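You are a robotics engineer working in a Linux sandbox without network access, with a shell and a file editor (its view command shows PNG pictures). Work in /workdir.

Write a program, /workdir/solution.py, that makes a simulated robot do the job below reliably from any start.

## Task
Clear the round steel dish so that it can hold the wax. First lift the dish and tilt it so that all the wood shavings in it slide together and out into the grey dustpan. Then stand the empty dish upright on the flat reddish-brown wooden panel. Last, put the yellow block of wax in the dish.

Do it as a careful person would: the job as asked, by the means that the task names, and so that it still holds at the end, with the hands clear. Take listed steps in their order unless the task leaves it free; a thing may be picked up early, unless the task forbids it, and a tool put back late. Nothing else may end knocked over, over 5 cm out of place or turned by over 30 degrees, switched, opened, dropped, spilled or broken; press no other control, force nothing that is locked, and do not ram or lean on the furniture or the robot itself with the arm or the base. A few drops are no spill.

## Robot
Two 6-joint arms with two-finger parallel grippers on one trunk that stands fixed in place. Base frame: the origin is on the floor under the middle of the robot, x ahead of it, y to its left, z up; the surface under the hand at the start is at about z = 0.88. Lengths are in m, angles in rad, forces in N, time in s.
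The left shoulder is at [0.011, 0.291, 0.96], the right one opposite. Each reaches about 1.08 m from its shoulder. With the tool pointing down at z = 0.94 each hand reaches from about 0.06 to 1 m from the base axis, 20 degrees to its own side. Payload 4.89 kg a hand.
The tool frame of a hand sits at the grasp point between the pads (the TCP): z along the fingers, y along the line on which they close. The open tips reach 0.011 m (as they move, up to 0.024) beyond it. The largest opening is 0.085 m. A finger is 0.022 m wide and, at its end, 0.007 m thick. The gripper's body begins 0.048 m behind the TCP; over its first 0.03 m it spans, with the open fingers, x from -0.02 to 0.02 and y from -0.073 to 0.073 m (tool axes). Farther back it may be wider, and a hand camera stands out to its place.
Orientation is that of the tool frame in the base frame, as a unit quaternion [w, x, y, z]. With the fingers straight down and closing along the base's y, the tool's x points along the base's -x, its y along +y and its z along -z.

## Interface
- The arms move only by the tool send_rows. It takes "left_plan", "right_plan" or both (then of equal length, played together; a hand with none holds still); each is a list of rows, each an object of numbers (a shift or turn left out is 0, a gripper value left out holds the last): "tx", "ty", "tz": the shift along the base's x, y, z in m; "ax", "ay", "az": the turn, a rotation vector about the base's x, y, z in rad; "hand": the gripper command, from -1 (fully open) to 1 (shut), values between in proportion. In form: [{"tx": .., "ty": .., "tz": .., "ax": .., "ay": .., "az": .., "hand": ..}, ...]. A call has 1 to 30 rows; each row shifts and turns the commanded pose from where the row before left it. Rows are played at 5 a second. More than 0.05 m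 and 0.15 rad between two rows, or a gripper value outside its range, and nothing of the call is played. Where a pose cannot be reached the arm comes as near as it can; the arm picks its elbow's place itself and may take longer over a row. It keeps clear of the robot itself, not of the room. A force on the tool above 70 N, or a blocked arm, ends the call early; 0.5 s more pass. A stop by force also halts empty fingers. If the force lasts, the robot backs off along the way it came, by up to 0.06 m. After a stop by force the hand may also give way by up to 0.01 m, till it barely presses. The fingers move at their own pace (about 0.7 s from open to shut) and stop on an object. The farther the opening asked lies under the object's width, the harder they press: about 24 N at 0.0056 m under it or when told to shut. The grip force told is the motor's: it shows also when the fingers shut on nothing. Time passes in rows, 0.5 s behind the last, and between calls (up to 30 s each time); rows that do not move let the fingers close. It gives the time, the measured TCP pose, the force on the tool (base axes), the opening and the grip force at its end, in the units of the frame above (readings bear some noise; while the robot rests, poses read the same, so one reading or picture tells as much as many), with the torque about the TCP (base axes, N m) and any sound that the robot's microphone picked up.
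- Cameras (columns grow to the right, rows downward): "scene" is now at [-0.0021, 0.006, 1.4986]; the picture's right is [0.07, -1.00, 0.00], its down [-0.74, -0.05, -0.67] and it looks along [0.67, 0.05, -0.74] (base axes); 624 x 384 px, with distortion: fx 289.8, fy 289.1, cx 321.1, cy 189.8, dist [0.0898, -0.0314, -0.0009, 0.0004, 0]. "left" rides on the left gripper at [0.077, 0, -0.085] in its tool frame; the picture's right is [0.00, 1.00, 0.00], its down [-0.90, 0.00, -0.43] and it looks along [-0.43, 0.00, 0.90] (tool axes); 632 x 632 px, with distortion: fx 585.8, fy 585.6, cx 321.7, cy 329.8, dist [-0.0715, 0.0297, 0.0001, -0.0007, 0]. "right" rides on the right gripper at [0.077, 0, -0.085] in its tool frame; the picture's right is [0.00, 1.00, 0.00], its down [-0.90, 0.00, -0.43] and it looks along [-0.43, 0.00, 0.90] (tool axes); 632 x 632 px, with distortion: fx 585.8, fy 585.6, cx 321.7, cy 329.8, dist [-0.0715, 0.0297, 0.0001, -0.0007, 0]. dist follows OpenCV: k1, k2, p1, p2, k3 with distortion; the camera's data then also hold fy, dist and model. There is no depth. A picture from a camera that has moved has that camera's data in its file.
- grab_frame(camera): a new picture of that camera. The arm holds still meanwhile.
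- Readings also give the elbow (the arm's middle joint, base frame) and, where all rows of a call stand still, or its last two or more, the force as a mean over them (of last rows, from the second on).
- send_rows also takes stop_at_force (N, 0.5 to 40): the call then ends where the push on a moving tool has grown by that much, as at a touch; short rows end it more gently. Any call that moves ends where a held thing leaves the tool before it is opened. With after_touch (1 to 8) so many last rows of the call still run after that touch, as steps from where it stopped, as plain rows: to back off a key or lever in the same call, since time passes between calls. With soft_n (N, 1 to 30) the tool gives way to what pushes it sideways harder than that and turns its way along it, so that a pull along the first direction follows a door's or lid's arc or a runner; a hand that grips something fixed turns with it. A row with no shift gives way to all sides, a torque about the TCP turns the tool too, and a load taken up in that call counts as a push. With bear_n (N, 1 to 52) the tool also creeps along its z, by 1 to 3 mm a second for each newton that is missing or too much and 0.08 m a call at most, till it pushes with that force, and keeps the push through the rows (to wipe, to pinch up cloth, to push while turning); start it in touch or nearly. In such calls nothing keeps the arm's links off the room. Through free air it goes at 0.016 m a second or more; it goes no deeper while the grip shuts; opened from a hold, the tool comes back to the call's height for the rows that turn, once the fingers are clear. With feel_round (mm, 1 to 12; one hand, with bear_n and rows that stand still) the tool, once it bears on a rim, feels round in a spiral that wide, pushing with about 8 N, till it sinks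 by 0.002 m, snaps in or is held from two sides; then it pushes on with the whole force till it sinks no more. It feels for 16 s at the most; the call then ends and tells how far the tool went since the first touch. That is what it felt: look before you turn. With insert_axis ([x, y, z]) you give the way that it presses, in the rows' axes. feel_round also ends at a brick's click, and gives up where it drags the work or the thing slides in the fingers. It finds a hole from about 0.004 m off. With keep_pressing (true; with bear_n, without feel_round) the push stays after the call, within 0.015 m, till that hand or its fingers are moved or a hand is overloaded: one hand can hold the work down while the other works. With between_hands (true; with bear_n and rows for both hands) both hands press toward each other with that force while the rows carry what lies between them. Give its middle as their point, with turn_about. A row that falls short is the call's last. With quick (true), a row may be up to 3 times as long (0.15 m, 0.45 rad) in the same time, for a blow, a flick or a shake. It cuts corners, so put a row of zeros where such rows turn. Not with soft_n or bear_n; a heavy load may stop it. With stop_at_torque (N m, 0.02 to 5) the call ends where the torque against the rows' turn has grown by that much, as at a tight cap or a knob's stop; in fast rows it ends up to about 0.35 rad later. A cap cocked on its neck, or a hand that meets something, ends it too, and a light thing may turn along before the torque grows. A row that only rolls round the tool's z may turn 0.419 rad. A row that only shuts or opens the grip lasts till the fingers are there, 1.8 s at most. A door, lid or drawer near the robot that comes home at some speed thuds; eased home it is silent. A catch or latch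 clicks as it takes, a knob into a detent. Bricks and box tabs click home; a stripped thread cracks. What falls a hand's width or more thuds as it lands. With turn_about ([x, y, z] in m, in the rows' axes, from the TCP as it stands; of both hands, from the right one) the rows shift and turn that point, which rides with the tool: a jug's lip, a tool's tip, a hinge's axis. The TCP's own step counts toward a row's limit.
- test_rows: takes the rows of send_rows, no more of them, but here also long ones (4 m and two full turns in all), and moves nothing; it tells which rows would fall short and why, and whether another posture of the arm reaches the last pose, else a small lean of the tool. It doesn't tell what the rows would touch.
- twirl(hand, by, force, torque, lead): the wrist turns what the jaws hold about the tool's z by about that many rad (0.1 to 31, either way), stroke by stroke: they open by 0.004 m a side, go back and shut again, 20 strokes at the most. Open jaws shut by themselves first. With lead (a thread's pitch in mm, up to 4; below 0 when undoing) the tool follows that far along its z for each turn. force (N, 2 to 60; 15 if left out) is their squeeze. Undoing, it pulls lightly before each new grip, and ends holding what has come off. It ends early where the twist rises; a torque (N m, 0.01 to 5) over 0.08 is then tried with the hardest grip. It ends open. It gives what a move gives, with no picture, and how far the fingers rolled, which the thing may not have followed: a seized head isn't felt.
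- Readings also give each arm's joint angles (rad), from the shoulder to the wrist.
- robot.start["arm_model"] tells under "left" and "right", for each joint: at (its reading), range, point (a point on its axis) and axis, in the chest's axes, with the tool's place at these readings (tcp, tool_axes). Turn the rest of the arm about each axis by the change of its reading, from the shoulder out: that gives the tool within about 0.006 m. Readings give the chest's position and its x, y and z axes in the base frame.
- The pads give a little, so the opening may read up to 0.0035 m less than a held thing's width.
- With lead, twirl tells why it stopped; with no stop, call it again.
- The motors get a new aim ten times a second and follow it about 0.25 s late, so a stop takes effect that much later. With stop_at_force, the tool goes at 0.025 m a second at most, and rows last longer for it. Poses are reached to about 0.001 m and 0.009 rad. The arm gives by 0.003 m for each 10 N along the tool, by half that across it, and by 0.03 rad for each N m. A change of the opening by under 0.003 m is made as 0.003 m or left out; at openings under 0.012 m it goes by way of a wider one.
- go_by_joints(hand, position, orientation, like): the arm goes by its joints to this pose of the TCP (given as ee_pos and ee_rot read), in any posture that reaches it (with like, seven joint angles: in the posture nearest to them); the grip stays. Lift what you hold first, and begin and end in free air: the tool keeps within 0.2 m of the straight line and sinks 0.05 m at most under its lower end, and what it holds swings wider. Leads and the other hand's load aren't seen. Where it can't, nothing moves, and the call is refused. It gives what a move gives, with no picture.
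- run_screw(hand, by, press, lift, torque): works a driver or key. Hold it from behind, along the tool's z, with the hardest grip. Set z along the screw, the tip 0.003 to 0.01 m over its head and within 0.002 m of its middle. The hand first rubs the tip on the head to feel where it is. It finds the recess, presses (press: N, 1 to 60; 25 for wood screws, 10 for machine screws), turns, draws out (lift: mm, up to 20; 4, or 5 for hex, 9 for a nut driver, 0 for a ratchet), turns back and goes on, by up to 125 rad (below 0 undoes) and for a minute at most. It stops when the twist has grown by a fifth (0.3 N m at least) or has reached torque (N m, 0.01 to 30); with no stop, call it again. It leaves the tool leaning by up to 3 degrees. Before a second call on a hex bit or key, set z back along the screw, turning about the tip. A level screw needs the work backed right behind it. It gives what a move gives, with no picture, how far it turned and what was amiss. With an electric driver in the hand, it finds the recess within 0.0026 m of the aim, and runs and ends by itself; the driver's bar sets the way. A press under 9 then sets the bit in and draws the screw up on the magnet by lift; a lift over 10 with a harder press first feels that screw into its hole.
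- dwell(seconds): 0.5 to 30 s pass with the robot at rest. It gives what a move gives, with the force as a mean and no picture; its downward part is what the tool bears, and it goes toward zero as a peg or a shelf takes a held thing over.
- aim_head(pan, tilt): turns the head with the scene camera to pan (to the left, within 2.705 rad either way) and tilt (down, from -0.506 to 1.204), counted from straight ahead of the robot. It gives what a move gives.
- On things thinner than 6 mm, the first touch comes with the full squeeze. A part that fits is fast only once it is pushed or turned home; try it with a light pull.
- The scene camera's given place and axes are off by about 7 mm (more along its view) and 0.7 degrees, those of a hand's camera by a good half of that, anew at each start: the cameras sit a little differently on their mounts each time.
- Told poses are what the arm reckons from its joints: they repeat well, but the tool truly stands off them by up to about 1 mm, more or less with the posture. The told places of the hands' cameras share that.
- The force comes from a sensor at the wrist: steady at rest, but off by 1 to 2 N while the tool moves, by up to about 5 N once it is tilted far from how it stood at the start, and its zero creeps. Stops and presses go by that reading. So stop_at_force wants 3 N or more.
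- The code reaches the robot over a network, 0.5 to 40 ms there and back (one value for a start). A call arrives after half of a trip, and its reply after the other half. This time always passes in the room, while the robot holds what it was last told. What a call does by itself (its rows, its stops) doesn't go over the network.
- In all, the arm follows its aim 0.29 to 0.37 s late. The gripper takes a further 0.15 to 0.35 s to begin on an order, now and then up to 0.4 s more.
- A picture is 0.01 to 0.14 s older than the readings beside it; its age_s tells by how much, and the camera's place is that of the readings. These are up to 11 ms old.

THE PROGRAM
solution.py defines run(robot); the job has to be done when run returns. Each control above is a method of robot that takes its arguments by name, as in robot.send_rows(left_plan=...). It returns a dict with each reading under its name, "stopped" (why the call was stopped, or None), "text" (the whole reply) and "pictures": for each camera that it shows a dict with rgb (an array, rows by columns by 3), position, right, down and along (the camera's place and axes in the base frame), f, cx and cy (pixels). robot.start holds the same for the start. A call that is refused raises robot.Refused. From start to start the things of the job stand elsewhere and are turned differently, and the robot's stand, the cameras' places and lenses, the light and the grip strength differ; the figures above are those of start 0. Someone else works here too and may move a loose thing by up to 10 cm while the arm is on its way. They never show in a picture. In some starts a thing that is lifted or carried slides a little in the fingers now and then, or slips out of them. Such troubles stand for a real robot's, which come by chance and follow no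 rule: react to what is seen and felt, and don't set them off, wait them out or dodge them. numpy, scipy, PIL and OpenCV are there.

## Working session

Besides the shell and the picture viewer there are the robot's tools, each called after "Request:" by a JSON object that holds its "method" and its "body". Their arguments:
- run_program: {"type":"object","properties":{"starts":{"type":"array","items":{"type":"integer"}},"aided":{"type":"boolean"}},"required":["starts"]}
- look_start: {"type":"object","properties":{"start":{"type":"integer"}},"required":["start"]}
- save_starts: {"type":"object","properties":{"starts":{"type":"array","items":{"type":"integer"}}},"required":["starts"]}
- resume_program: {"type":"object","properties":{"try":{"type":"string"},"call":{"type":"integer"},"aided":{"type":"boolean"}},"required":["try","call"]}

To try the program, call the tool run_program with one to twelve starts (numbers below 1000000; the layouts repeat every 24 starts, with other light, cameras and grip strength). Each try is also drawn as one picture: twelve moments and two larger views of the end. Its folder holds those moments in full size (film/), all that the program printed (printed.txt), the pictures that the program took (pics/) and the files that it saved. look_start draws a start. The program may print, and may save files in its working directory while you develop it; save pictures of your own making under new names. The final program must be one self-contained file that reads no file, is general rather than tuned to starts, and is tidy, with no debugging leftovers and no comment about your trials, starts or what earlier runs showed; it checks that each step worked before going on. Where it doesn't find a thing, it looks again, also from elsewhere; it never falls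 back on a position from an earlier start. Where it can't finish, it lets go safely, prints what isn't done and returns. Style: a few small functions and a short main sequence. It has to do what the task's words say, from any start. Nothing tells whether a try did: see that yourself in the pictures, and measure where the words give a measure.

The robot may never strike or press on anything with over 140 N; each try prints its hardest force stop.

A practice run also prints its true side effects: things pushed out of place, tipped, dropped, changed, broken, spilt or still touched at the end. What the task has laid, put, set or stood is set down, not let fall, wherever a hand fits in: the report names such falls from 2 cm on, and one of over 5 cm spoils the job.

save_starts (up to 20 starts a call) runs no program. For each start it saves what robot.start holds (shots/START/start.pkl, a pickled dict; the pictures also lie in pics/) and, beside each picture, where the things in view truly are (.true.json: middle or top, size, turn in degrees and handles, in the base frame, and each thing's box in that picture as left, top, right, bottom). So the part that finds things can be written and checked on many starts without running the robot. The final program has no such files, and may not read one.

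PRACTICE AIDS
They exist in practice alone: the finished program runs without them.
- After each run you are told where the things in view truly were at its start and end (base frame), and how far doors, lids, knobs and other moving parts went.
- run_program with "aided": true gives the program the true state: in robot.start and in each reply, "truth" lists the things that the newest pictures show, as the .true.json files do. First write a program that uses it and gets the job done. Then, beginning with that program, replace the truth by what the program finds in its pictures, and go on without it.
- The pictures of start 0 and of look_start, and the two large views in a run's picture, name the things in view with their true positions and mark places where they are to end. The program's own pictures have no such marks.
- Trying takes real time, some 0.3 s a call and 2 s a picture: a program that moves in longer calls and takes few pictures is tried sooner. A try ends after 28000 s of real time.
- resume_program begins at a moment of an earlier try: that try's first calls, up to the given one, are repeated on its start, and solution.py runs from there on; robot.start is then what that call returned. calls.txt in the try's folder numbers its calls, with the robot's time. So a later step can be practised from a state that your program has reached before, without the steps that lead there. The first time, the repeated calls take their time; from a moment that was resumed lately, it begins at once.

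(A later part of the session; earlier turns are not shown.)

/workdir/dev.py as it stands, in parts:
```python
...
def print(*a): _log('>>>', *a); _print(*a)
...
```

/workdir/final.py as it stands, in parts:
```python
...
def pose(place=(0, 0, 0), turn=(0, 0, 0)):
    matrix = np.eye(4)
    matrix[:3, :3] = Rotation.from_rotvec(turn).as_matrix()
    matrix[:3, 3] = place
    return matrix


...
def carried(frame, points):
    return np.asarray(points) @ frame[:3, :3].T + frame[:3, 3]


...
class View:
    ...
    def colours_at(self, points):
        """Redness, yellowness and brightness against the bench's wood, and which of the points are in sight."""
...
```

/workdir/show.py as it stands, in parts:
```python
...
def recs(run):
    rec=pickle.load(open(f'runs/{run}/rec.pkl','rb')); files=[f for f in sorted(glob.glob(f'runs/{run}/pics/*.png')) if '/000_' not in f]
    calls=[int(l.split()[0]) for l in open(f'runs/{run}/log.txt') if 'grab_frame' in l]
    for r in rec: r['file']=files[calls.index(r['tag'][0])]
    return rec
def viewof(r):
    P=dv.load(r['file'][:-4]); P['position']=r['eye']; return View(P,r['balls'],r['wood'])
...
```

```bash
cd /workdir; cat dev.py; cat summ.py; cat show.py; cat plan_test.py; ls runs
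```

```text
# ================================================================ DEV HARNESS
import pickle as _pk, time as _time
_LOG = open('log.txt', 'w')
_TN = {'dustpan': 'dustpan', 'panel': 'cherry panel', 'dish': 'steel oil dish', 'wax': 'beeswax block'}
_T = {}; _REC = []; _N = [0]; _NOW = [0.0]; _SHAV = []
_print = print
def _log(*a): _print(*a, file=_LOG, flush=True)
def print(*a): _log('>>>', *a); _print(*a)
def _txy(n):
    t = _T[n]; y = np.radians(t['yaw'])
    return np.array(t['centre'][:2]) + (0.035 * np.array([np.cos(y), np.sin(y)]) if n == 'dustpan' else 0)
def _truth(rep):
    for t in rep.get('truth') or []:
        for n, tn in _TN.items():
            if t['name'] == tn:
                old = _T.get(n); _T[n] = t
                if old is None or np.abs(np.array(old['centre']) - t['centre']).max() > 0.0015 or abs(old['tilt'] - t['tilt']) > 1:
                    _log(f"        T {n} {t['centre']} yaw {t['yaw']} tilt {t['tilt']}")
    sh = [t['centre'] for t in rep.get('truth') or [] if t['name'] == 'wood shaving']
    if sh: _SHAV[:] = sh
class _Robot:
    def __init__(s, r): s._r = r; s.start = r.start; s.Refused = r.Refused; _truth(r.start)
    def __getattr__(s, name):
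        f = getattr(s._r, name)
        def g(**k):
            rep = f(**k); _N[0] += 1
            if name == 'send_rows':
                side = 'left' if 'left_plan' in k else 'right'; rows = k[side + '_plan']; _NOW[0] = rep['t']
                _log(f"{_N[0]:3d} t={rep['t']:.1f} {side[0]} n={len(rows)} {rep[side+'_ee_pos']} w={rep[side+'_width']} F={rep[side+'_force']}" + (f" hand={rows[0]['hand']:.2f}" if 'hand' in rows[0] else '') + (f" STOP {rep['stopped'][:70]}" if rep['stopped'] else '') + (' SOUND ' + rep['text'][rep['text'].find('ound'):][:80].replace('\n',' ') if 'ound' in rep['text'] else ''))
            else: _log(f'{_N[0]:3d}', name, k)
            _truth(rep)
            return rep
        return g
_view0 = Workshop.view
def _view(self, camera, sought=None):
    v = _view0(self, camera, sought); v.tag = (_N[0], camera); return v
Workshop.view = _view
_depth = [0]
def _wrap(f, kind):
    def g(*args):
        name, view, guess, *a = args if kind != 'fit_rim' else ('dish', *args)
        _depth[0] += 1; score, p = f(*args); _depth[0] -= 1
        if _depth[0] == 0:
            e = f"err {np.round(1000*(carried(p,[0,0,0.02 if name=='dish' else 0])[:2]-_txy(name)))}" if name in _T else ''
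            if name in _T and MODELS[name].turns:
                per = MODELS[name].turns; e += f" dyaw {np.degrees((np.arctan2(p[1,0],p[0,0])-np.radians(_T[name]['yaw'])+per/2)%per-per/2):.0f}"
            _log(f"      {kind} {name} {view.tag} {np.round(p[:3,3],3)} tilt {np.degrees(np.arccos(min(1,p[2,2]))):.0f} score {score:.2f} moved {1000*apart(p,guess):.0f} {e}")
            _REC.append(dict(kind=kind, name=name, tag=view.tag, balls=view.balls, wood=view.wood, eye=view.eye, guess=guess, args=a, found=p, score=score, truth=dict(_T[name]) if name in _T else None))
        return score, p
    return g
locate = _wrap(locate, 'locate'); refine = _wrap(refine, 'refine'); fit_rim = _wrap(fit_rim, 'fit_rim')
_litter0 = litter
def litter(view, dish):
    r = _litter0(view, dish)
    rel = ''
    if 'dustpan' in _T:
        y = np.radians(_T['dustpan']['yaw']); M = np.array([[np.cos(y), np.sin(y)], [-np.sin(y), np.cos(y)]])
        rel = [(*np.round(M @ (np.array(c[:2]) - _txy('dustpan')), 3).tolist(), c[2]) for c in _SHAV]
    _log(f"      litter {view.tag} {r:.3f} shavings(pan) {rel}")
    _REC.append(dict(kind='litter', name='dish', tag=view.tag, balls=view.balls, wood=view.wood, eye=view.eye, found=dish, score=r))
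    return r
_choose0 = choose_grip
def choose_grip(name, places, targets):
    side, grip, place = _choose0(name, places, targets)
    _log(f"      GRIP {name} {side} lean {np.degrees(np.arccos(-grip[2,2])):.0f} cam {grip[2,0]:+.2f} yaw {np.degrees(np.arctan2(place[1,0],place[0,0])):.0f}")
    return side, grip, place
_run0 = run
def run(robot):
    try: _run0(_Robot(robot))
    finally: _pk.dump(_REC, open('rec.pkl', 'wb'))
import sys,glob,re,pickle,numpy as np
for run in sorted(glob.glob(f'runs/{sys.argv[1]}_*'),key=lambda r:int(r.split('start')[1])):
    L=open(run+'/log.txt').read().split('\n'); out=[]
    for l in L:
        if '>>>' in l: out.append(l.strip()[4:60])
        if 'GRIP' in l: out.append(' '.join(l.split()[1:7]))
        if 'litter' in l: out.append('L'+l.split()[3])
        if 'STOP' in l and 'force on the tool changed' not in l: out.append(l.split()[0]+' '+l.split()[1]+' '+l[l.index('STOP')+32:][:30])
    sh=[l for l in L if 'litter' in l]
    print(run[5:],'|'.join(out)); print('      ',sh[-1].split('(pan)')[1] if sh else '')
import sys,glob,pickle,cv2,numpy as np,dv
exec(''.join(open(f).read() for f in ('p1_base.py','p2_see.py')))
def recs(run):
    rec=pickle.load(open(f'runs/{run}/rec.pkl','rb')); files=[f for f in sorted(glob.glob(f'runs/{run}/pics/*.png')) if '/000_' not in f]
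    calls=[int(l.split()[0]) for l in open(f'runs/{run}/log.txt') if 'grab_frame' in l]
    for r in rec: r['file']=files[calls.index(r['tag'][0])]
    return rec
def viewof(r):
    P=dv.load(r['file'][:-4]); P['position']=r['eye']; return View(P,r['balls'],r['wood'])
def draw(r,mask=True):
    v=viewof(r); P=v.picture; im=np.uint8(255*(P['rgb'][...,::-1]/255.)**0.8).copy()
    if mask:
        ov=im.copy()
        for b in r['balls']:
            d=(b[:3]-P['position'])@P['along']
            if r['tag'][1]!='scene' and d>0.02 and np.linalg.norm(b[:3]-P['position'])<3*d: cv2.circle(ov,tuple(np.int32(dv.proj(P,b[:3]))),int(P['f']*b[3]/d),(255,0,255),-1)
        im=cv2.addWeighted(im,0.85,ov,0.15,0)
    p=r['found']
    for parts in MODELS[r['name']].cues.values():
        for part in parts: cv2.polylines(im,[cv2.convexHull(np.int32(np.clip(dv.proj(P,carried(p,part)),-3000,3000)))],True,(0,255,0),1)
    n=400; im=cv2.resize(im,None,fx=n/im.shape[1],fy=n/im.shape[1],interpolation=cv2.INTER_AREA); c=np.zeros((n,n,3),np.uint8); c[:im.shape[0]]=im
    cv2.putText(c,f"{r['file'].split('/')[1][4:]} {r['tag'][0]} {r['name']} {r['score']:.3f}",(3,14),0,0.5,(0,255,255),1); return c
def sheet(ims,k=4):
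    while len(ims)%k: ims.append(np.zeros_like(ims[0]))
    cv2.imwrite('v.png',np.vstack([np.hstack(ims[i:i+k]) for i in range(0,len(ims),k)]))
if __name__=='__main__':
    ims=[]
    for a in sys.argv[1:]:
        run,calls=a.split(':'); R=recs(run)
        for c in calls.split(','): ims.append(draw([r for r in R if r['tag'][0]==int(c)][-1]))
    sheet(ims)
import json,pickle,time,sys
exec(''.join(open(f).read() for f in ('p1_base.py','p2_see.py','p3_move.py')))
TN={'dustpan':'dustpan','panel':'cherry panel','dish':'steel oil dish','wax':'beeswax block'}
def places(s):
    th={}
    for c in ['scene','left','right']:
        for t in json.load(open(f'shots/{s}/pics/000_{c}.true.json'))['things']: th[t['name']]=t
    P={}
    for n,tn in TN.items():
        t=th[tn]; y=np.radians(t['yaw']); P[n]=pose([*t['centre'][:2],BENCH],[0,0,y])@pose([0.035*(n=='dustpan'),0,0])
    return P
def leg(side,a,b):
    r=route(side,a,b,0.03); return f'{margin(side,r).min():+.3f}/{len(r):2d}'
if __name__=='__main__':
  for s in range(24):
    P=places(s); t0=time.time(); line=f'{s:2d}'
    for name,targets in (('dish',('dustpan','panel')),('wax',('dish',))):
        side,grip,pl=choose_grip(name,P,targets); H=home(side)
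        g=pl@grip; line+=f' | {side[0]} lean{np.degrees(np.arccos(-grip[2,2])):3.0f} cam{grip[2,0]:+.2f} {leg(side,H,backed(g,HOVER))} [{margin(side,[g,raised(g,LIFT)]).min():+.3f}]'
        cur=raised(g,LIFT)
        for t in targets:
            path=path_at(t,grip); room,aim=best_turn(side,cur,t,P[t],path); T=aim@path
            line+=f' {leg(side,cur,T[0])} [{room:+.3f}]'
            line+=' S'*int(apart(aim,P[t])>0.01)
            if t=='dustpan': line+=f' dir{np.degrees(gap(P[t],aim)[1][2]):4.0f} lip{carried(T[-1]@np.linalg.inv(grip),[RIM_RADIUS,0,RIM_HEIGHT])[2]-BENCH:.3f}'
            cur=T[0]
        line+=' '+leg(side,T[-1],H)
        P['dish']=raised(P['panel'],PANEL[2])
    print(line,f'{time.time()-t0:.1f}s')
003_start15
004_start15
004_start3
005_start0
005_start1
005_start11
005_start13
005_start17
005_start18
005_start2
005_start20
005_start21
005_start4
005_start6
005_start8
006_start24
006_start27
006_start30
006_start32
007_start24
007_start27
007_start30
007_start32
008_start25
008_start26
008_start27
008_start28
008_start29
008_start30
008_start31
008_start32
008_start33
008_start34
008_start35
008_start42
```

```bash
cd /workdir; cat runs/008_start25/log.txt | cut -c1-200 | sed -n '1,200p'
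```

```text
        T dish [0.788, -0.25, 0.9] yaw -55.0 tilt 0
        T dustpan [0.461, -0.204, 0.912] yaw -88.0 tilt 0
        T panel [0.867, 0.108, 0.889] yaw 130.0 tilt 0
        T wax [0.683, 0.042, 0.891] yaw 70.0 tilt 0
  1 t=2.1 r n=4 [0.2997, -0.2851, 1.4402] w=0.085 F=[0.9, 0.4, -0.2]
  2 t=4.1 l n=7 [0.2989, 0.2861, 1.4398] w=0.085 F=[0.2, -0.8, -0.3]
  3 grab_frame {'camera': 'scene'}
      locate dustpan (3, 'scene') [ 0.457 -0.242  0.88 ] tilt 0 score 0.55 moved 292 err [-5. -4.] dyaw -0
      locate panel (3, 'scene') [0.858 0.109 0.88 ] tilt 0 score 0.89 moved 262 err [-9.  1.] dyaw 0
      locate dish (3, 'scene') [ 0.782 -0.25   0.88 ] tilt 0 score 0.76 moved 298 err [-6.  0.]
      GRIP dish right lean 16 cam -0.00 yaw -75
  4 t=6.5 r n=1 [0.2997, -0.2858, 1.4399] w=0.0203 F=[0.2, 0.2, -0.3] hand=0.53
  5 t=10.4 r n=16 [0.7606, -0.1696, 1.0386] w=0.0203 F=[1.1, 0.1, 0.8]
  6 grab_frame {'camera': 'right'}
      locate dish (6, 'right') [ 0.787 -0.249  0.88 ] tilt 0 score 0.88 moved 5 err [-1.  1.]
  7 t=11.7 r n=3 [0.772, -0.1934, 0.9561] w=0.0203 F=[1.2, 0.3, 0.1]
  8 grab_frame {'camera': 'right'}
      locate dish (8, 'right') [ 0.786 -0.25   0.88 ] tilt 0 score 0.73 moved 1 err [-2.  0.]
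  9 t=13.9 r n=7 [0.7737, -0.2042, 0.9233] w=0.0203 F=[1.6, 0.2, 0.4]
 10 t=15.1 r n=1 [0.7738, -0.2041, 0.9235] w=0.0047 F=[1.7, 0.0, 0.5] hand=1.00
 11 t=17.4 r n=8 [0.7733, -0.2042, 1.0075] w=0.0047 F=[1.0, -0.1, -0.9]
        T dish [0.786, -0.251, 0.982] yaw -57.0 tilt 0
 12 t=21.0 r n=15 [0.3413, -0.235, 1.0076] w=0.0039 F=[0.3, 0.8, -1.3]
        T dish [0.391, -0.237, 0.983] yaw 12.0 tilt 1
 13 grab_frame {'camera': 'scene'}
      locate dustpan (13, 'scene') [ 0.457 -0.24   0.88 ] tilt 0 score 0.34 moved 3 err [-5. -1.] dyaw -0
 14 grab_frame {'camera': 'right'}
      locate dustpan (14, 'right') [ 0.46  -0.238  0.88 ] tilt 0 score 0.15 moved 6 err [-2.  1.] dyaw -2
 15 t=30.0 r n=30 [0.4284, -0.2359, 1.0083] w=0.0035 F=[0.2, -2.1, -1.7]
        T dish [0.406, -0.234, 0.954] yaw 54.0 tilt 81
 16 t=33.2 r n=13 [0.488, -0.2384, 1.0571] w=0.0035 F=[0.1, -1.8, -3.8]
        T dish [0.438, -0.235, 1.026] yaw 149.0 tilt 117
 17 t=34.6 r n=4 [0.4878, -0.2383, 1.0569] w=0.0035 F=[0.3, -1.9, -3.6]
 18 t=41.2 r n=29 [0.3429, -0.2316, 1.008] w=0.0031 F=[0.3, 0.8, -0.8]
        T dish [0.395, -0.235, 0.974] yaw 10.0 tilt 0
 19 grab_frame {'camera': 'right'}
      refine dish (19, 'right') [ 0.386 -0.237  0.965] tilt 0 score 0.23 moved 6 err [-9. -2.]
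      litter (19, 'right') 0.043 shavings(pan) [(0.014, 0.026, 0.893)]
 20 t=42.1 r n=1 [0.3434, -0.237, 1.0075] w=0.0031 F=[0.0, 0.4, -1.1]
        T dish [0.395, -0.237, 0.973] yaw 13.0 tilt 0
 21 grab_frame {'camera': 'scene'}
      locate dustpan (21, 'scene') [ 0.457 -0.242  0.88 ] tilt 0 score 0.34 moved 6 err [-5. -4.] dyaw 2
 22 grab_frame {'camera': 'right'}
      locate dustpan (22, 'right') [ 0.457 -0.238  0.88 ] tilt 0 score 0.15 moved 3 err [-5.  1.] dyaw -2
 23 t=51.1 r n=30 [0.4254, -0.238, 1.0086] w=0.0031 F=[-0.1, -1.7, -2.0]
        T dish [0.399, -0.238, 0.952] yaw 56.0 tilt 81
 24 t=54.3 r n=13 [0.4849, -0.2377, 1.0561] w=0.0031 F=[0.4, -1.8, -3.5]
        T dish [0.431, -0.238, 1.026] yaw 153.0 tilt 117
 25 t=55.8 r n=4 [0.4847, -0.2377, 1.0561] w=0.0031 F=[0.3, -1.8, -3.5]
 26 t=62.2 r n=29 [0.3404, -0.2376, 1.0082] w=0.0031 F=[0.6, 0.8, -1.0]
        T dish [0.393, -0.238, 0.968] yaw 13.0 tilt 2
 27 grab_frame {'camera': 'right'}
      refine dish (27, 'right') [ 0.383 -0.242  0.965] tilt 0 score 0.20 moved 7 err [-10.  -4.]
      litter (27, 'right') 0.100 shavings(pan) [(-0.006, 0.042, 0.892), (0.014, 0.026, 0.893)]
 28 t=63.2 r n=1 [0.3406, -0.2376, 1.0075] w=0.0031 F=[0.3, 0.6, -1.0]
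 29 grab_frame {'camera': 'scene'}
      locate dustpan (29, 'scene') [ 0.457 -0.242  0.88 ] tilt 0 score 0.34 moved 5 err [-5. -4.] dyaw -0
 30 grab_frame {'camera': 'right'}
      locate dustpan (30, 'right') [ 0.457 -0.238  0.88 ] tilt 0 score 0.14 moved 0 err [-5.  1.] dyaw -0
 31 t=72.1 r n=30 [0.4255, -0.2376, 1.0085] w=0.0031 F=[0.2, -1.7, -2.1]
        T dish [0.394, -0.238, 0.951] yaw 63.0 tilt 83
 32 t=75.4 r n=13 [0.4852, -0.2375, 1.0562] w=0.0031 F=[0.4, -2.4, -3.6]
        T dish [0.426, -0.238, 1.028] yaw 155.0 tilt 119
 33 t=76.8 r n=4 [0.485, -0.2374, 1.0561] w=0.0031 F=[0.4, -2.2, -3.7]
 34 t=83.3 r n=29 [0.3404, -0.2382, 1.0078] w=0.0031 F=[0.2, 0.3, -0.9]
        T dish [0.393, -0.238, 0.968] yaw 13.0 tilt 2
 35 grab_frame {'camera': 'right'}
      refine dish (35, 'right') [ 0.383 -0.242  0.965] tilt 0 score 0.21 moved 7 err [-10.  -4.]
      litter (35, 'right') 0.089 shavings(pan) [(-0.006, 0.042, 0.892), (0.014, 0.026, 0.893)]
 36 t=88.0 r n=20 [0.8125, 0.0969, 1.0161] w=0.0031 F=[-0.2, 0.9, -1.6]
        T dish [0.863, 0.11, 0.973] yaw 28.0 tilt 5
 37 grab_frame {'camera': 'scene'}
      locate panel (37, 'scene') [0.856 0.109 0.88 ] tilt 0 score 0.77 moved 2 err [-11.   1.] dyaw 2
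 38 grab_frame {'camera': 'right'}
      locate panel (38, 'right') [0.866 0.109 0.88 ] tilt 0 score 0.42 moved 9 err [-1.  1.] dyaw 0
 39 t=90.0 r n=4 [0.8198, 0.0951, 0.966] w=0.0031 F=[-0.4, 0.7, -1.0]
        T dish [0.87, 0.108, 0.922] yaw 28.0 tilt 5
 40 t=91.8 r n=18 [0.8196, 0.0961, 0.9583] w=0.0031 F=[-0.3, 0.4, 0.4] STOP stopped in row 6 (right hand): the force on the tool changed by as muc
        T dish [0.871, 0.11, 0.918] yaw 28.0 tilt 0
 41 t=93.1 r n=1 [0.8196, 0.0961, 0.9583] w=0.016 F=[-0.4, 0.7, -0.3] hand=0.62
 42 t=95.1 r n=7 [0.7877, 0.0874, 1.0734] w=0.016 F=[0.5, 0.9, -1.0]
 43 grab_frame {'camera': 'right'}
      locate dish (43, 'right') [0.87  0.109 0.898] tilt 0 score 0.95 moved 4 err [-1. -1.]
      refine panel (43, 'right') [0.866 0.107 0.88 ] tilt 0 score 0.57 moved 2 err [-1. -1.] dyaw 0
      litter (43, 'right') 0.000 shavings(pan) [(-0.006, 0.042, 0.892), (0.014, 0.026, 0.893)]
 44 t=99.8 r n=19 [0.2988, -0.2868, 1.4397] w=0.016 F=[0.3, 0.7, -0.1]
 45 grab_frame {'camera': 'scene'}
      locate wax (45, 'scene') [0.678 0.043 0.88 ] tilt 0 score 0.83 moved 72 err [-5.  1.] dyaw 0
      GRIP wax left lean 11 cam -0.20 yaw 70
 46 t=101.6 l n=1 [0.2997, 0.2861, 1.4398] w=0.0523 F=[-0.2, -0.3, 0.6] hand=-0.22
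 47 t=105.4 l n=16 [0.6677, 0.0157, 1.0276] w=0.0523 F=[-0.2, 0.2, 0.0]
 48 grab_frame {'camera': 'left'}
      locate wax (48, 'left') [0.684 0.04  0.88 ] tilt 0 score 0.91 moved 7 err [ 1. -2.] dyaw 0
 49 t=107.0 l n=3 [0.6797, 0.0299, 0.9423] w=0.0523 F=[-0.7, -0.1, -0.3]
 50 grab_frame {'camera': 'left'}
      locate wax (50, 'left') [0.681 0.043 0.88 ] tilt 0 score 0.22 moved 4 err [-2.  1.] dyaw 6
>>> put_wax: the wax is not where it should be
 51 t=108.6 l n=1 [0.6796, 0.0297, 0.9424] w=0.0651 F=[-0.8, -0.2, -0.1] hand=-0.54
 52 t=110.8 l n=7 [0.6717, 0.0074, 1.0605] w=0.0651 F=[-1.0, -0.3, 0.3]
 53 t=114.7 l n=16 [0.3002, 0.2854, 1.4391] w=0.0651 F=[0.6, 0.2, 0.5]
 54 grab_frame {'camera': 'scene'}
      locate wax (54, 'scene') [0.678 0.043 0.88 ] tilt 0 score 0.83 moved 72 err [-5.  1.] dyaw 0
      GRIP wax left lean 11 cam -0.20 yaw 70
 55 t=116.2 l n=1 [0.3004, 0.2857, 1.439] w=0.0523 F=[-0.1, 0.0, 0.9] hand=-0.22
 56 t=120.1 l n=16 [0.6689, 0.0171, 1.0268] w=0.0523 F=[-0.1, -0.3, 0.3]
 57 grab_frame {'camera': 'left'}
      locate wax (57, 'left') [0.684 0.04  0.88 ] tilt 0 score 0.91 moved 7 err [ 1. -2.] dyaw 0
 58 t=121.5 l n=3 [0.6797, 0.0292, 0.9434] w=0.0523 F=[-0.4, 0.5, 0.3]
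 59 grab_frame {'camera': 'left'}
      locate wax (59, 'left') [0.685 0.043 0.88 ] tilt 0 score 0.32 moved 3 err [2. 1.] dyaw -2
 60 t=123.9 l n=8 [0.6829, 0.0386, 0.9087] w=0.0523 F=[0.0, -0.6, 0.9]
 61 t=126.0 l n=1 [0.6829, 0.0385, 0.9085] w=0.032 F=[0.0, -0.6, 1.1] hand=1.00
 62 grab_frame {'camera': 'left'}
      locate wax (62, 'left') [ 0.643 -0.052  0.88 ] tilt 0 score 0.17 moved 104 err [-41. -93.] dyaw -90
>>> put_wax: the wax is not where it should be
 63 t=127.4 l n=1 [0.6829, 0.0386, 0.9086] w=0.0449 F=[0.0, -0.6, 0.9] hand=-0.06
 64 t=129.4 l n=7 [0.6743, 0.0157, 1.0263] w=0.0449 F=[0.0, -0.8, 0.4]
 65 t=133.3 l n=16 [0.2994, 0.2865, 1.4402] w=0.0449 F=[-0.4, -0.6, 0.1]
 66 grab_frame {'camera': 'scene'}
      locate wax (66, 'scene') [0.679 0.043 0.88 ] tilt 0 score 0.84 moved 73 err [-5.  2.] dyaw -2
      GRIP wax left lean 11 cam -0.20 yaw 66
 67 t=134.6 l n=1 [0.2996, 0.2865, 1.4404] w=0.0515 F=[-0.4, -0.3, 0.3] hand=-0.22
 68 t=138.6 l n=16 [0.6683, 0.0167, 1.0253] w=0.0515 F=[-0.1, -0.8, 0.7]
 69 grab_frame {'camera': 'left'}
      locate wax (69, 'left') [0.685 0.04  0.88 ] tilt 0 score 0.90 moved 7 err [ 1. -1.] dyaw 0
 70 t=140.0 l n=3 [0.68, 0.0297, 0.9439] w=0.0515 F=[-1.1, -0.4, 0.0]
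 71 grab_frame {'camera': 'left'}
      locate wax (71, 'left') [0.684 0.039 0.88 ] tilt 0 score 0.89 moved 1 err [-0. -2.] dyaw 0
 72 t=142.4 l n=8 [0.6826, 0.0351, 0.9086] w=0.0515 F=[0.3, -0.6, 0.8]
 73 t=143.8 l n=1 [0.6826, 0.035, 0.9088] w=0.032 F=[0.4, -0.7, 1.2] hand=1.00
 74 grab_frame {'camera': 'left'}
      locate wax (74, 'left') [ 0.641 -0.055  0.88 ] tilt 0 score 0.17 moved 103 err [-44. -96.] dyaw -89
>>> put_wax: the wax is not where it should be
 75 t=145.4 l n=1 [0.6826, 0.0351, 0.9088] w=0.0449 F=[0.2, -0.8, 1.0] hand=-0.06
 76 t=147.4 l n=7 [0.6731, 0.0129, 1.0264] w=0.0449 F=[-0.6, -0.2, -0.1]
 77 t=151.5 l n=16 [0.2994, 0.286, 1.4391] w=0.0449 F=[0.3, -0.6, -0.3]
 78 grab_frame {'camera': 'scene'}
      locate wax (78, 'scene') [0.679 0.042 0.88 ] tilt 0 score 0.82 moved 72 err [-6.  1.] dyaw -1
      GRIP wax left lean 11 cam -0.20 yaw 66
 79 t=153.0 l n=1 [0.2997, 0.286, 1.4392] w=0.0515 F=[0.1, -0.5, -0.2] hand=-0.22
 80 t=156.8 l n=16 [0.6685, 0.0154, 1.0263] w=0.0515 F=[-0.2, -0.2, 1.0]
 81 grab_frame {'camera': 'left'}
      locate wax (81, 'left') [0.686 0.04  0.88 ] tilt 0 score 0.90 moved 7 err [ 1. -1.] dyaw 1
 82 t=158.3 l n=3 [0.6818, 0.0297, 0.9436] w=0.0515 F=[-1.1, -0.4, 0.3]
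 83 grab_frame {'camera': 'left'}
      locate wax (83, 'left') [0.686 0.042 0.88 ] tilt 0 score 0.36 moved 2 err [1. 1.] dyaw -1
 84 t=160.7 l n=8 [0.6838, 0.0378, 0.9083] w=0.0515 F=[0.0, -0.5, 0.7]
 85 t=162.8 l n=1 [0.6837, 0.0378, 0.9085] w=0.032 F=[-0.2, -0.7, 0.6] hand=1.00
 86 grab_frame {'camera': 'left'}
      locate wax (86, 'left') [0.682 0.039 0.88 ] tilt 0 score 0.49 moved 5 err [-3. -2.] dyaw 5
 87 t=164.9 l n=8 [0.6833, 0.038, 0.9881] w=0.0 F=[-0.6, -0.3, 0.0] STOP stopped in row 8 (left hand): the held thing left the tool; the comman
>>> put_wax: the wax slipped out of the fingers
 88 t=169.2 l n=17 [0.3005, 0.2858, 1.4399] w=0.0 F=[-0.4, -0.2, 0.2]
 89 grab_frame {'camera': 'scene'}
      locate wax (89, 'scene') [0.679 0.042 0.88 ] tilt 0 score 0.83 moved 72 err [-6.  1.] dyaw 0
      GRIP wax left lean 11 cam -0.20 yaw 66
 90 t=171.1 l n=1 [0.3008, 0.2858, 1.4399] w=0.0519 F=[-0.2, -0.7, 0.4] hand=-0.22
 91 t=174.9 l n=16 [0.6671, 0.0155, 1.0276] w=0.0519 F=[-0.9, -0.8, 0.7]
 92 grab_frame {'camera': 'left'}
      locate wax (92, 'left') [0.687 0.041 0.88 ] tilt 0 score 0.75 moved 8 err [ 2. -0.] dyaw 0
 93 t=176.3 l n=3 [0.6828, 0.0314, 0.943] w=0.0519 F=[-1.1, -0.3, 1.2]
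 94 grab_frame {'camera': 'left'}
      locate wax (94, 'left') [0.686 0.041 0.88 ] tilt 0 score 0.47 moved 1 err [ 1. -0.] dyaw 0
 95 t=178.6 l n=7 [0.684, 0.0364, 0.9088] w=0.0519 F=[-0.2, -0.5, 0.6]
 96 t=180.0 l n=1 [0.684, 0.0365, 0.9087] w=0.032 F=[0.0, -0.6, 0.9] hand=1.00
 97 grab_frame {'camera': 'left'}
      locate wax (97, 'left') [ 0.639 -0.052  0.88 ] tilt 0 score 0.17 moved 104 err [-47. -92.] dyaw -89
>>> put_wax: the wax is not where it should be
 98 t=181.4 l n=1 [0.684, 0.0365, 0.9087] w=0.0449 F=[-0.1, -0.6, 0.4] hand=-0.06
 99 t=183.4 l n=7 [0.674, 0.0133, 1.0257] w=0.0449 F=[-0.4, -0.3, 0.6]
100 t=187.3 l n=16 [0.2991, 0.2855, 1.4402] w=0.0449 F=[0.3, 0.1, 0.5]
101 grab_frame {'camera': 'scene'}
      locate wax (101, 'scene') [0.68  0.042 0.88 ] tilt 0 score 0.84 moved 73 err [-6.  2.] dyaw -1
      GRIP wax left lean 11 cam -0.20 yaw 64
102 t=188.8 l n=1 [0.2994, 0.2854, 1.4404] w=0.0515 F=[0.3, -0.1, 0.4] hand=-0.22
103 t=192.7 l n=16 [0.6678, 0.017, 1.026] w=0.0515 F=[-0.5, -0.6, 1.1]
104 grab_frame {'camera': 'left'}
      locate wax (104, 'left') [0.686 0.037 0.88 ] tilt 0 score 0.89 moved 8 err [-0. -3.] dyaw 1
105 t=194.1 l n=3 [0.6817, 0.0267, 0.9429] w=0.0515 F=[0.2, -0.5, 0.7]
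106 grab_frame {'camera': 'left'}
      locate wax (106, 'left') [0.685 0.042 0.88 ] tilt 0 score 0.26 moved 5 err [-1.  2.] dyaw 5
>>> put_wax: the wax is not where it should be
107 t=195.5 l n=1 [0.6817, 0.0268, 0.943] w=0.0647 F=[-0.2, -0.3, 0.8] hand=-0.52
108 t=197.6 l n=7 [0.6713, 0.0049, 1.0599] w=0.0647 F=[-0.1, 0.3, -0.2]
109 t=201.4 l n=16 [0.2994, 0.2869, 1.4409] w=0.0647 F=[-0.2, -0.2, 0.6]
>>> Not done: the wax is not in the dish.
```

```bash
cd /workdir; python show.py 008_start25:48,50,59,62,71,74,86,106,19,27,35,14
```

```text
(no output)
```

View /workdir/v.png

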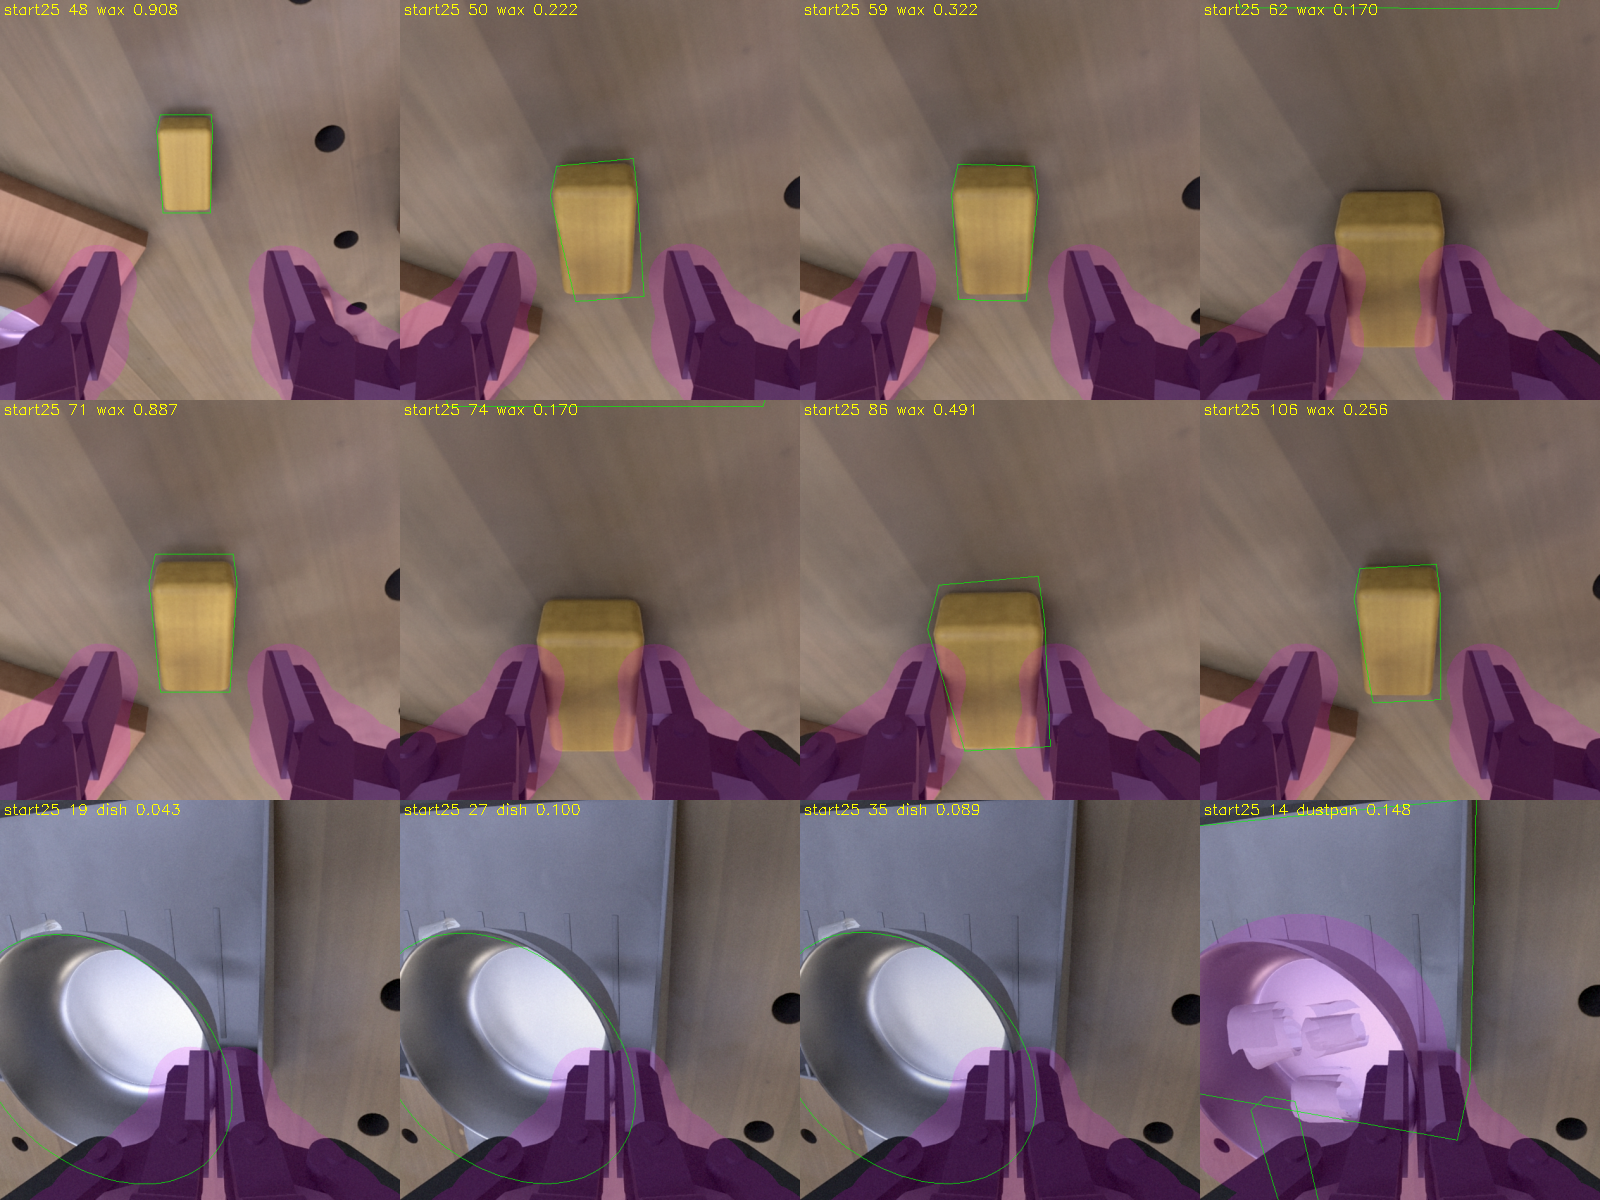

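```bash
cd /workdir; cat > t8.py <<'E'
import glob,show,numpy as np
from show import *
for run in sorted(glob.glob('runs/00[78]_*')):
    try: R=recs(run[5:])
    except Exception as e: print(run,e); continue
    for r in R:
        if r['name']=='wax' and r['truth']:
            t=r['truth']; v=viewof(r)
            f=pose(t['centre'],[0,0,np.radians(t['yaw'])])
            pts=carried(f,[[x,y,0.011] for x in np.linspace(-.02,.02,9) for y in np.linspace(-.008,.008,5)])[None]
            c,s=v.colours_at(pts)
            pts2=carried(f,[[x,y,-0.011] for x in np.linspace(-.05,.05,9) for y in (-.04,.04)])[None]
            c2,s2=v.colours_at(pts2)
            if s.any(): print(run[5:],r['tag'],'%.2f'%r['score'],'d %.2f'%np.linalg.norm(v.eye-t['centre']),np.round(np.median(c[s],axis=0),2),np.round(np.median(c2[s2],axis=0),2) if s2.any() else '')
E
python t8.py | awk '{print}' | head -150
```

```text
Traceback (most recent call last):
  File "/workdir/t8.py", line 14, in <module>
    if s.any(): print(run[5:],r['tag'],'%.2f'%r['score'],'d %.2f'%np.linalg.norm(v.eye-t['centre']),np.round(np.median(c[s],axis=0),2),np.round(np.median(c2[s2],axis=0),2) if s2.any() else '')
                                              ~^^^^^^^^^
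KeyError: 'score'
```

```bash
cd /workdir; for s in 33 26 34 29; do echo == $s; grep -B4 '>>>' runs/008_start$s/log.txt | cut -c1-170 | head -40; done
```

```text
== 33
 33 t=70.4 l n=3 [0.7936, -0.067, 0.9437] w=0.0525 F=[1.3, -0.2, 0.2]
        T wax [0.777, -0.118, 0.891] yaw 14.0 tilt 0
 34 grab_frame {'camera': 'left'}
      locate wax (34, 'left') [ 0.777 -0.116  0.88 ] tilt 0 score 0.75 moved 59 err [0. 2.] dyaw -4
>>> put_wax: the wax is not where it should be
--
 44 t=90.2 l n=8 [0.7675, -0.1291, 0.9086] w=0.0525 F=[0.1, -0.5, 0.0]
 45 t=92.1 l n=1 [0.7676, -0.129, 0.9086] w=0.0321 F=[0.1, -0.5, 0.2] hand=1.00
 46 grab_frame {'camera': 'left'}
      locate wax (46, 'left') [ 0.769 -0.131  0.88 ] tilt 0 score 0.26 moved 4 err [-3. -3.] dyaw -8
>>> put_wax: the wax is not where it should be
--
 56 t=109.9 l n=7 [0.7657, -0.1291, 0.9082] w=0.0519 F=[0.6, -0.1, 0.4]
 57 t=111.9 l n=1 [0.7658, -0.1291, 0.9082] w=0.0321 F=[0.8, -0.2, 0.8] hand=1.00
 58 grab_frame {'camera': 'left'}
      locate wax (58, 'left') [ 0.769 -0.129  0.88 ] tilt 0 score 0.27 moved 1 err [-3. -2.] dyaw -6
>>> put_wax: the wax is not where it should be
--
 68 t=129.6 l n=7 [0.7651, -0.1292, 0.9078] w=0.0519 F=[0.0, -0.6, 0.1]
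 69 t=131.7 l n=1 [0.7652, -0.1288, 0.9081] w=0.0321 F=[-0.3, -0.5, 0.3] hand=1.00
 70 grab_frame {'camera': 'left'}
      locate wax (70, 'left') [ 0.768 -0.125  0.88 ] tilt 0 score 0.24 moved 4 err [-4.  2.] dyaw 8
>>> put_wax: the wax is not where it should be
--
 80 t=149.5 l n=7 [0.766, -0.1271, 0.9081] w=0.0519 F=[0.0, -0.7, 0.7]
 81 t=151.7 l n=1 [0.766, -0.127, 0.9083] w=0.0321 F=[0.2, -0.2, 0.8] hand=1.00
 82 grab_frame {'camera': 'left'}
      locate wax (82, 'left') [ 0.773 -0.133  0.88 ] tilt 0 score 0.23 moved 6 err [ 1. -7.] dyaw 9
>>> put_wax: the wax is not where it should be
--
 92 t=169.3 l n=7 [0.7664, -0.1269, 0.909] w=0.0519 F=[-0.5, -0.2, 0.0]
 93 t=171.2 l n=1 [0.7664, -0.127, 0.9095] w=0.0321 F=[0.0, 0.0, 2.1] hand=1.00
 94 grab_frame {'camera': 'left'}
      locate wax (94, 'left') [ 0.77  -0.129  0.88 ] tilt 0 score 0.27 moved 3 err [-2. -3.] dyaw -8
>>> put_wax: the wax is not where it should be
 95 t=172.7 l n=1 [0.7662, -0.127, 0.909] w=0.0453 F=[-0.6, -0.7, -0.1] hand=-0.06
 96 t=174.8 l n=7 [0.7419, -0.1315, 1.026] w=0.0447 F=[0.1, -0.3, 0.0]
 97 t=179.2 l n=19 [0.299, 0.2858, 1.4402] w=0.0447 F=[0.1, -0.5, 0.1]
>>> Not done: the wax is not in the dish.
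== 26
 13 grab_frame {'camera': 'scene'}
      locate dustpan (13, 'scene') [ 0.62  -0.108  0.88 ] tilt 0 score 0.44 moved 0 err [-11.   6.] dyaw 1
 14 grab_frame {'camera': 'right'}
      locate dustpan (14, 'right') [ 0.652 -0.1    0.88 ] tilt 0 score 0.07 moved 33 err [22. 13.] dyaw 3
>>> clear_dish: the dustpan is out of sight
--
 32 grab_frame {'camera': 'scene'}
      locate dustpan (32, 'scene') [ 0.62  -0.108  0.88 ] tilt 0 score 0.44 moved 0 err [-11.   6.] dyaw 1
 33 grab_frame {'camera': 'right'}
      locate dustpan (33, 'right') [ 0.655 -0.105  0.88 ] tilt 0 score 0.07 moved 35 err [24.  8.] dyaw 1
>>> clear_dish: the dustpan is out of sight
--
 51 grab_frame {'camera': 'scene'}
      locate dustpan (51, 'scene') [ 0.62  -0.108  0.88 ] tilt 0 score 0.44 moved 0 err [-11.   6.] dyaw 1
 52 grab_frame {'camera': 'right'}
      locate dustpan (52, 'right') [ 0.655 -0.105  0.88 ] tilt 0 score 0.07 moved 35 err [24.  8.] dyaw 1
>>> clear_dish: the dustpan is out of sight
--
 70 grab_frame {'camera': 'scene'}
      locate dustpan (70, 'scene') [ 0.62  -0.108  0.88 ] tilt 0 score 0.44 moved 0 err [-11.   6.] dyaw 1
 71 grab_frame {'camera': 'right'}
      locate dustpan (71, 'right') [ 0.655 -0.105  0.88 ] tilt 0 score 0.07 moved 35 err [24.  8.] dyaw 1
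>>> clear_dish: the dustpan is out of sight
--
 89 grab_frame {'camera': 'scene'}
      locate dustpan (89, 'scene') [ 0.62  -0.108  0.88 ] tilt 0 score 0.44 moved 0 err [-11.   6.] dyaw 1
 90 grab_frame {'camera': 'right'}
      locate dustpan (90, 'right') [ 0.655 -0.105  0.88 ] tilt 0 score 0.07 moved 35 err [24.  8.] dyaw 1
>>> clear_dish: the dustpan is out of sight
--
108 grab_frame {'camera': 'scene'}
      locate dustpan (108, 'scene') [ 0.62  -0.108  0.88 ] tilt 0 score 0.44 moved 0 err [-11.   6.] dyaw 1
109 grab_frame {'camera': 'right'}
      locate dustpan (109, 'right') [ 0.655 -0.105  0.88 ] tilt 0 score 0.07 moved 35 err [24.  8.] dyaw 1
>>> clear_dish: the dustpan is out of sight
--
        T dish [0.903, -0.163, 0.901] yaw -116.0 tilt 1
114 t=205.6 r n=1 [0.8616, -0.1382, 0.9247] w=0.0168 F=[-0.2, -0.5, 0.7] hand=0.59
115 t=207.6 r n=7 [0.8325, -0.1211, 1.0397] w=0.0168 F=[-0.1, -0.2, 0.0]
116 t=211.8 r n=18 [0.2994, -0.2863, 1.4394] w=0.0168 F=[0.3, -0.2, 0.2]
== 34
 19 grab_frame {'camera': 'scene'}
      locate dustpan (19, 'scene') [ 0.461 -0.152  0.88 ] tilt 0 score 0.66 moved 118 err [ -6. -13.] dyaw -1
 20 grab_frame {'camera': 'right'}
      locate dustpan (20, 'right') [ 0.444 -0.162  0.88 ] tilt 0 score 0.09 moved 20 err [-24. -23.] dyaw -9
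>>> clear_dish: the dustpan is out of sight
--
 41 grab_frame {'camera': 'scene'}
      locate dustpan (41, 'scene') [ 0.462 -0.152  0.88 ] tilt 0 score 0.76 moved 87 err [ -5. -13.] dyaw -1
 42 grab_frame {'camera': 'right'}
      locate dustpan (42, 'right') [ 0.44  -0.134  0.88 ] tilt 0 score 0.06 moved 29 err [-28.   4.] dyaw 7
>>> clear_dish: the dustpan is out of sight
--
 63 grab_frame {'camera': 'scene'}
      locate dustpan (63, 'scene') [ 0.462 -0.152  0.88 ] tilt 0 score 0.76 moved 87 err [ -6. -13.] dyaw -1
 64 grab_frame {'camera': 'right'}
      locate dustpan (64, 'right') [ 0.442 -0.134  0.88 ] tilt 0 score 0.06 moved 27 err [-26.   4.] dyaw 7
>>> clear_dish: the dustpan is out of sight
--
 88 grab_frame {'camera': 'scene'}
      locate dustpan (88, 'scene') [ 0.461 -0.152  0.88 ] tilt 0 score 0.67 moved 118 err [ -6. -14.] dyaw -1
 89 grab_frame {'camera': 'right'}
      locate dustpan (89, 'right') [ 0.444 -0.162  0.88 ] tilt 0 score 0.09 moved 20 err [-24. -24.] dyaw -9
>>> clear_dish: the dustpan is out of sight
--
110 grab_frame {'camera': 'scene'}
      locate dustpan (110, 'scene') [ 0.462 -0.152  0.88 ] tilt 0 score 0.76 moved 89 err [ -5. -13.] dyaw -1
111 grab_frame {'camera': 'right'}
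      locate dustpan (111, 'right') [ 0.481 -0.216  0.88 ] tilt 0 score 0.12 moved 68 err [ 13. -78.] dyaw -103
>>> clear_dish: the dustpan is out of sight
--
135 grab_frame {'camera': 'scene'}
      locate dustpan (135, 'scene') [ 0.46  -0.153  0.88 ] tilt 0 score 0.67 moved 118 err [ -7. -14.] dyaw -1
136 grab_frame {'camera': 'right'}
      locate dustpan (136, 'right') [ 0.44  -0.163  0.88 ] tilt 0 score 0.09 moved 22 err [-27. -24.] dyaw -9
>>> clear_dish: the dustpan is out of sight
--
        T dish [0.916, -0.239, 0.901] yaw 29.0 tilt 0
141 t=270.9 r n=1 [0.9088, -0.2877, 0.9221] w=0.0181 F=[-0.1, -0.8, 0.3] hand=0.57
142 t=272.9 r n=7 [0.9024, -0.321, 1.0374] w=0.0181 F=[0.2, -0.4, -1.1]
143 t=278.3 r n=19 [0.3005, -0.2871, 1.4405] w=0.0181 F=[0.1, -0.4, -0.5]
== 29
 13 grab_frame {'camera': 'scene'}
      locate dustpan (13, 'scene') [ 0.378 -0.085  0.88 ] tilt 0 score 0.15 moved 25 err [-33.   1.] dyaw 2
 14 grab_frame {'camera': 'left'}
      locate dustpan (14, 'left') [ 0.392 -0.09   0.88 ] tilt 0 score 0.12 moved 10 err [-18.  -4.] dyaw 8
>>> clear_dish: the dustpan is out of sight
--
 65 grab_frame {'camera': 'left'}
      locate dish (65, 'left') [0.808 0.264 0.898] tilt 0 score 0.92 moved 2 err [-1. -2.]
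      locate wax (65, 'left') [0.808 0.265 0.905] tilt 0 score 0.83 moved 1 err [-1. -2.] dyaw 1
 66 t=127.2 l n=17 [0.3003, 0.2864, 1.4398] w=0.0448 F=[0.1, 0.1, 0.1]
>>> Done: the shavings are poured out, and the dish stands on the panel with the wax in it.
```

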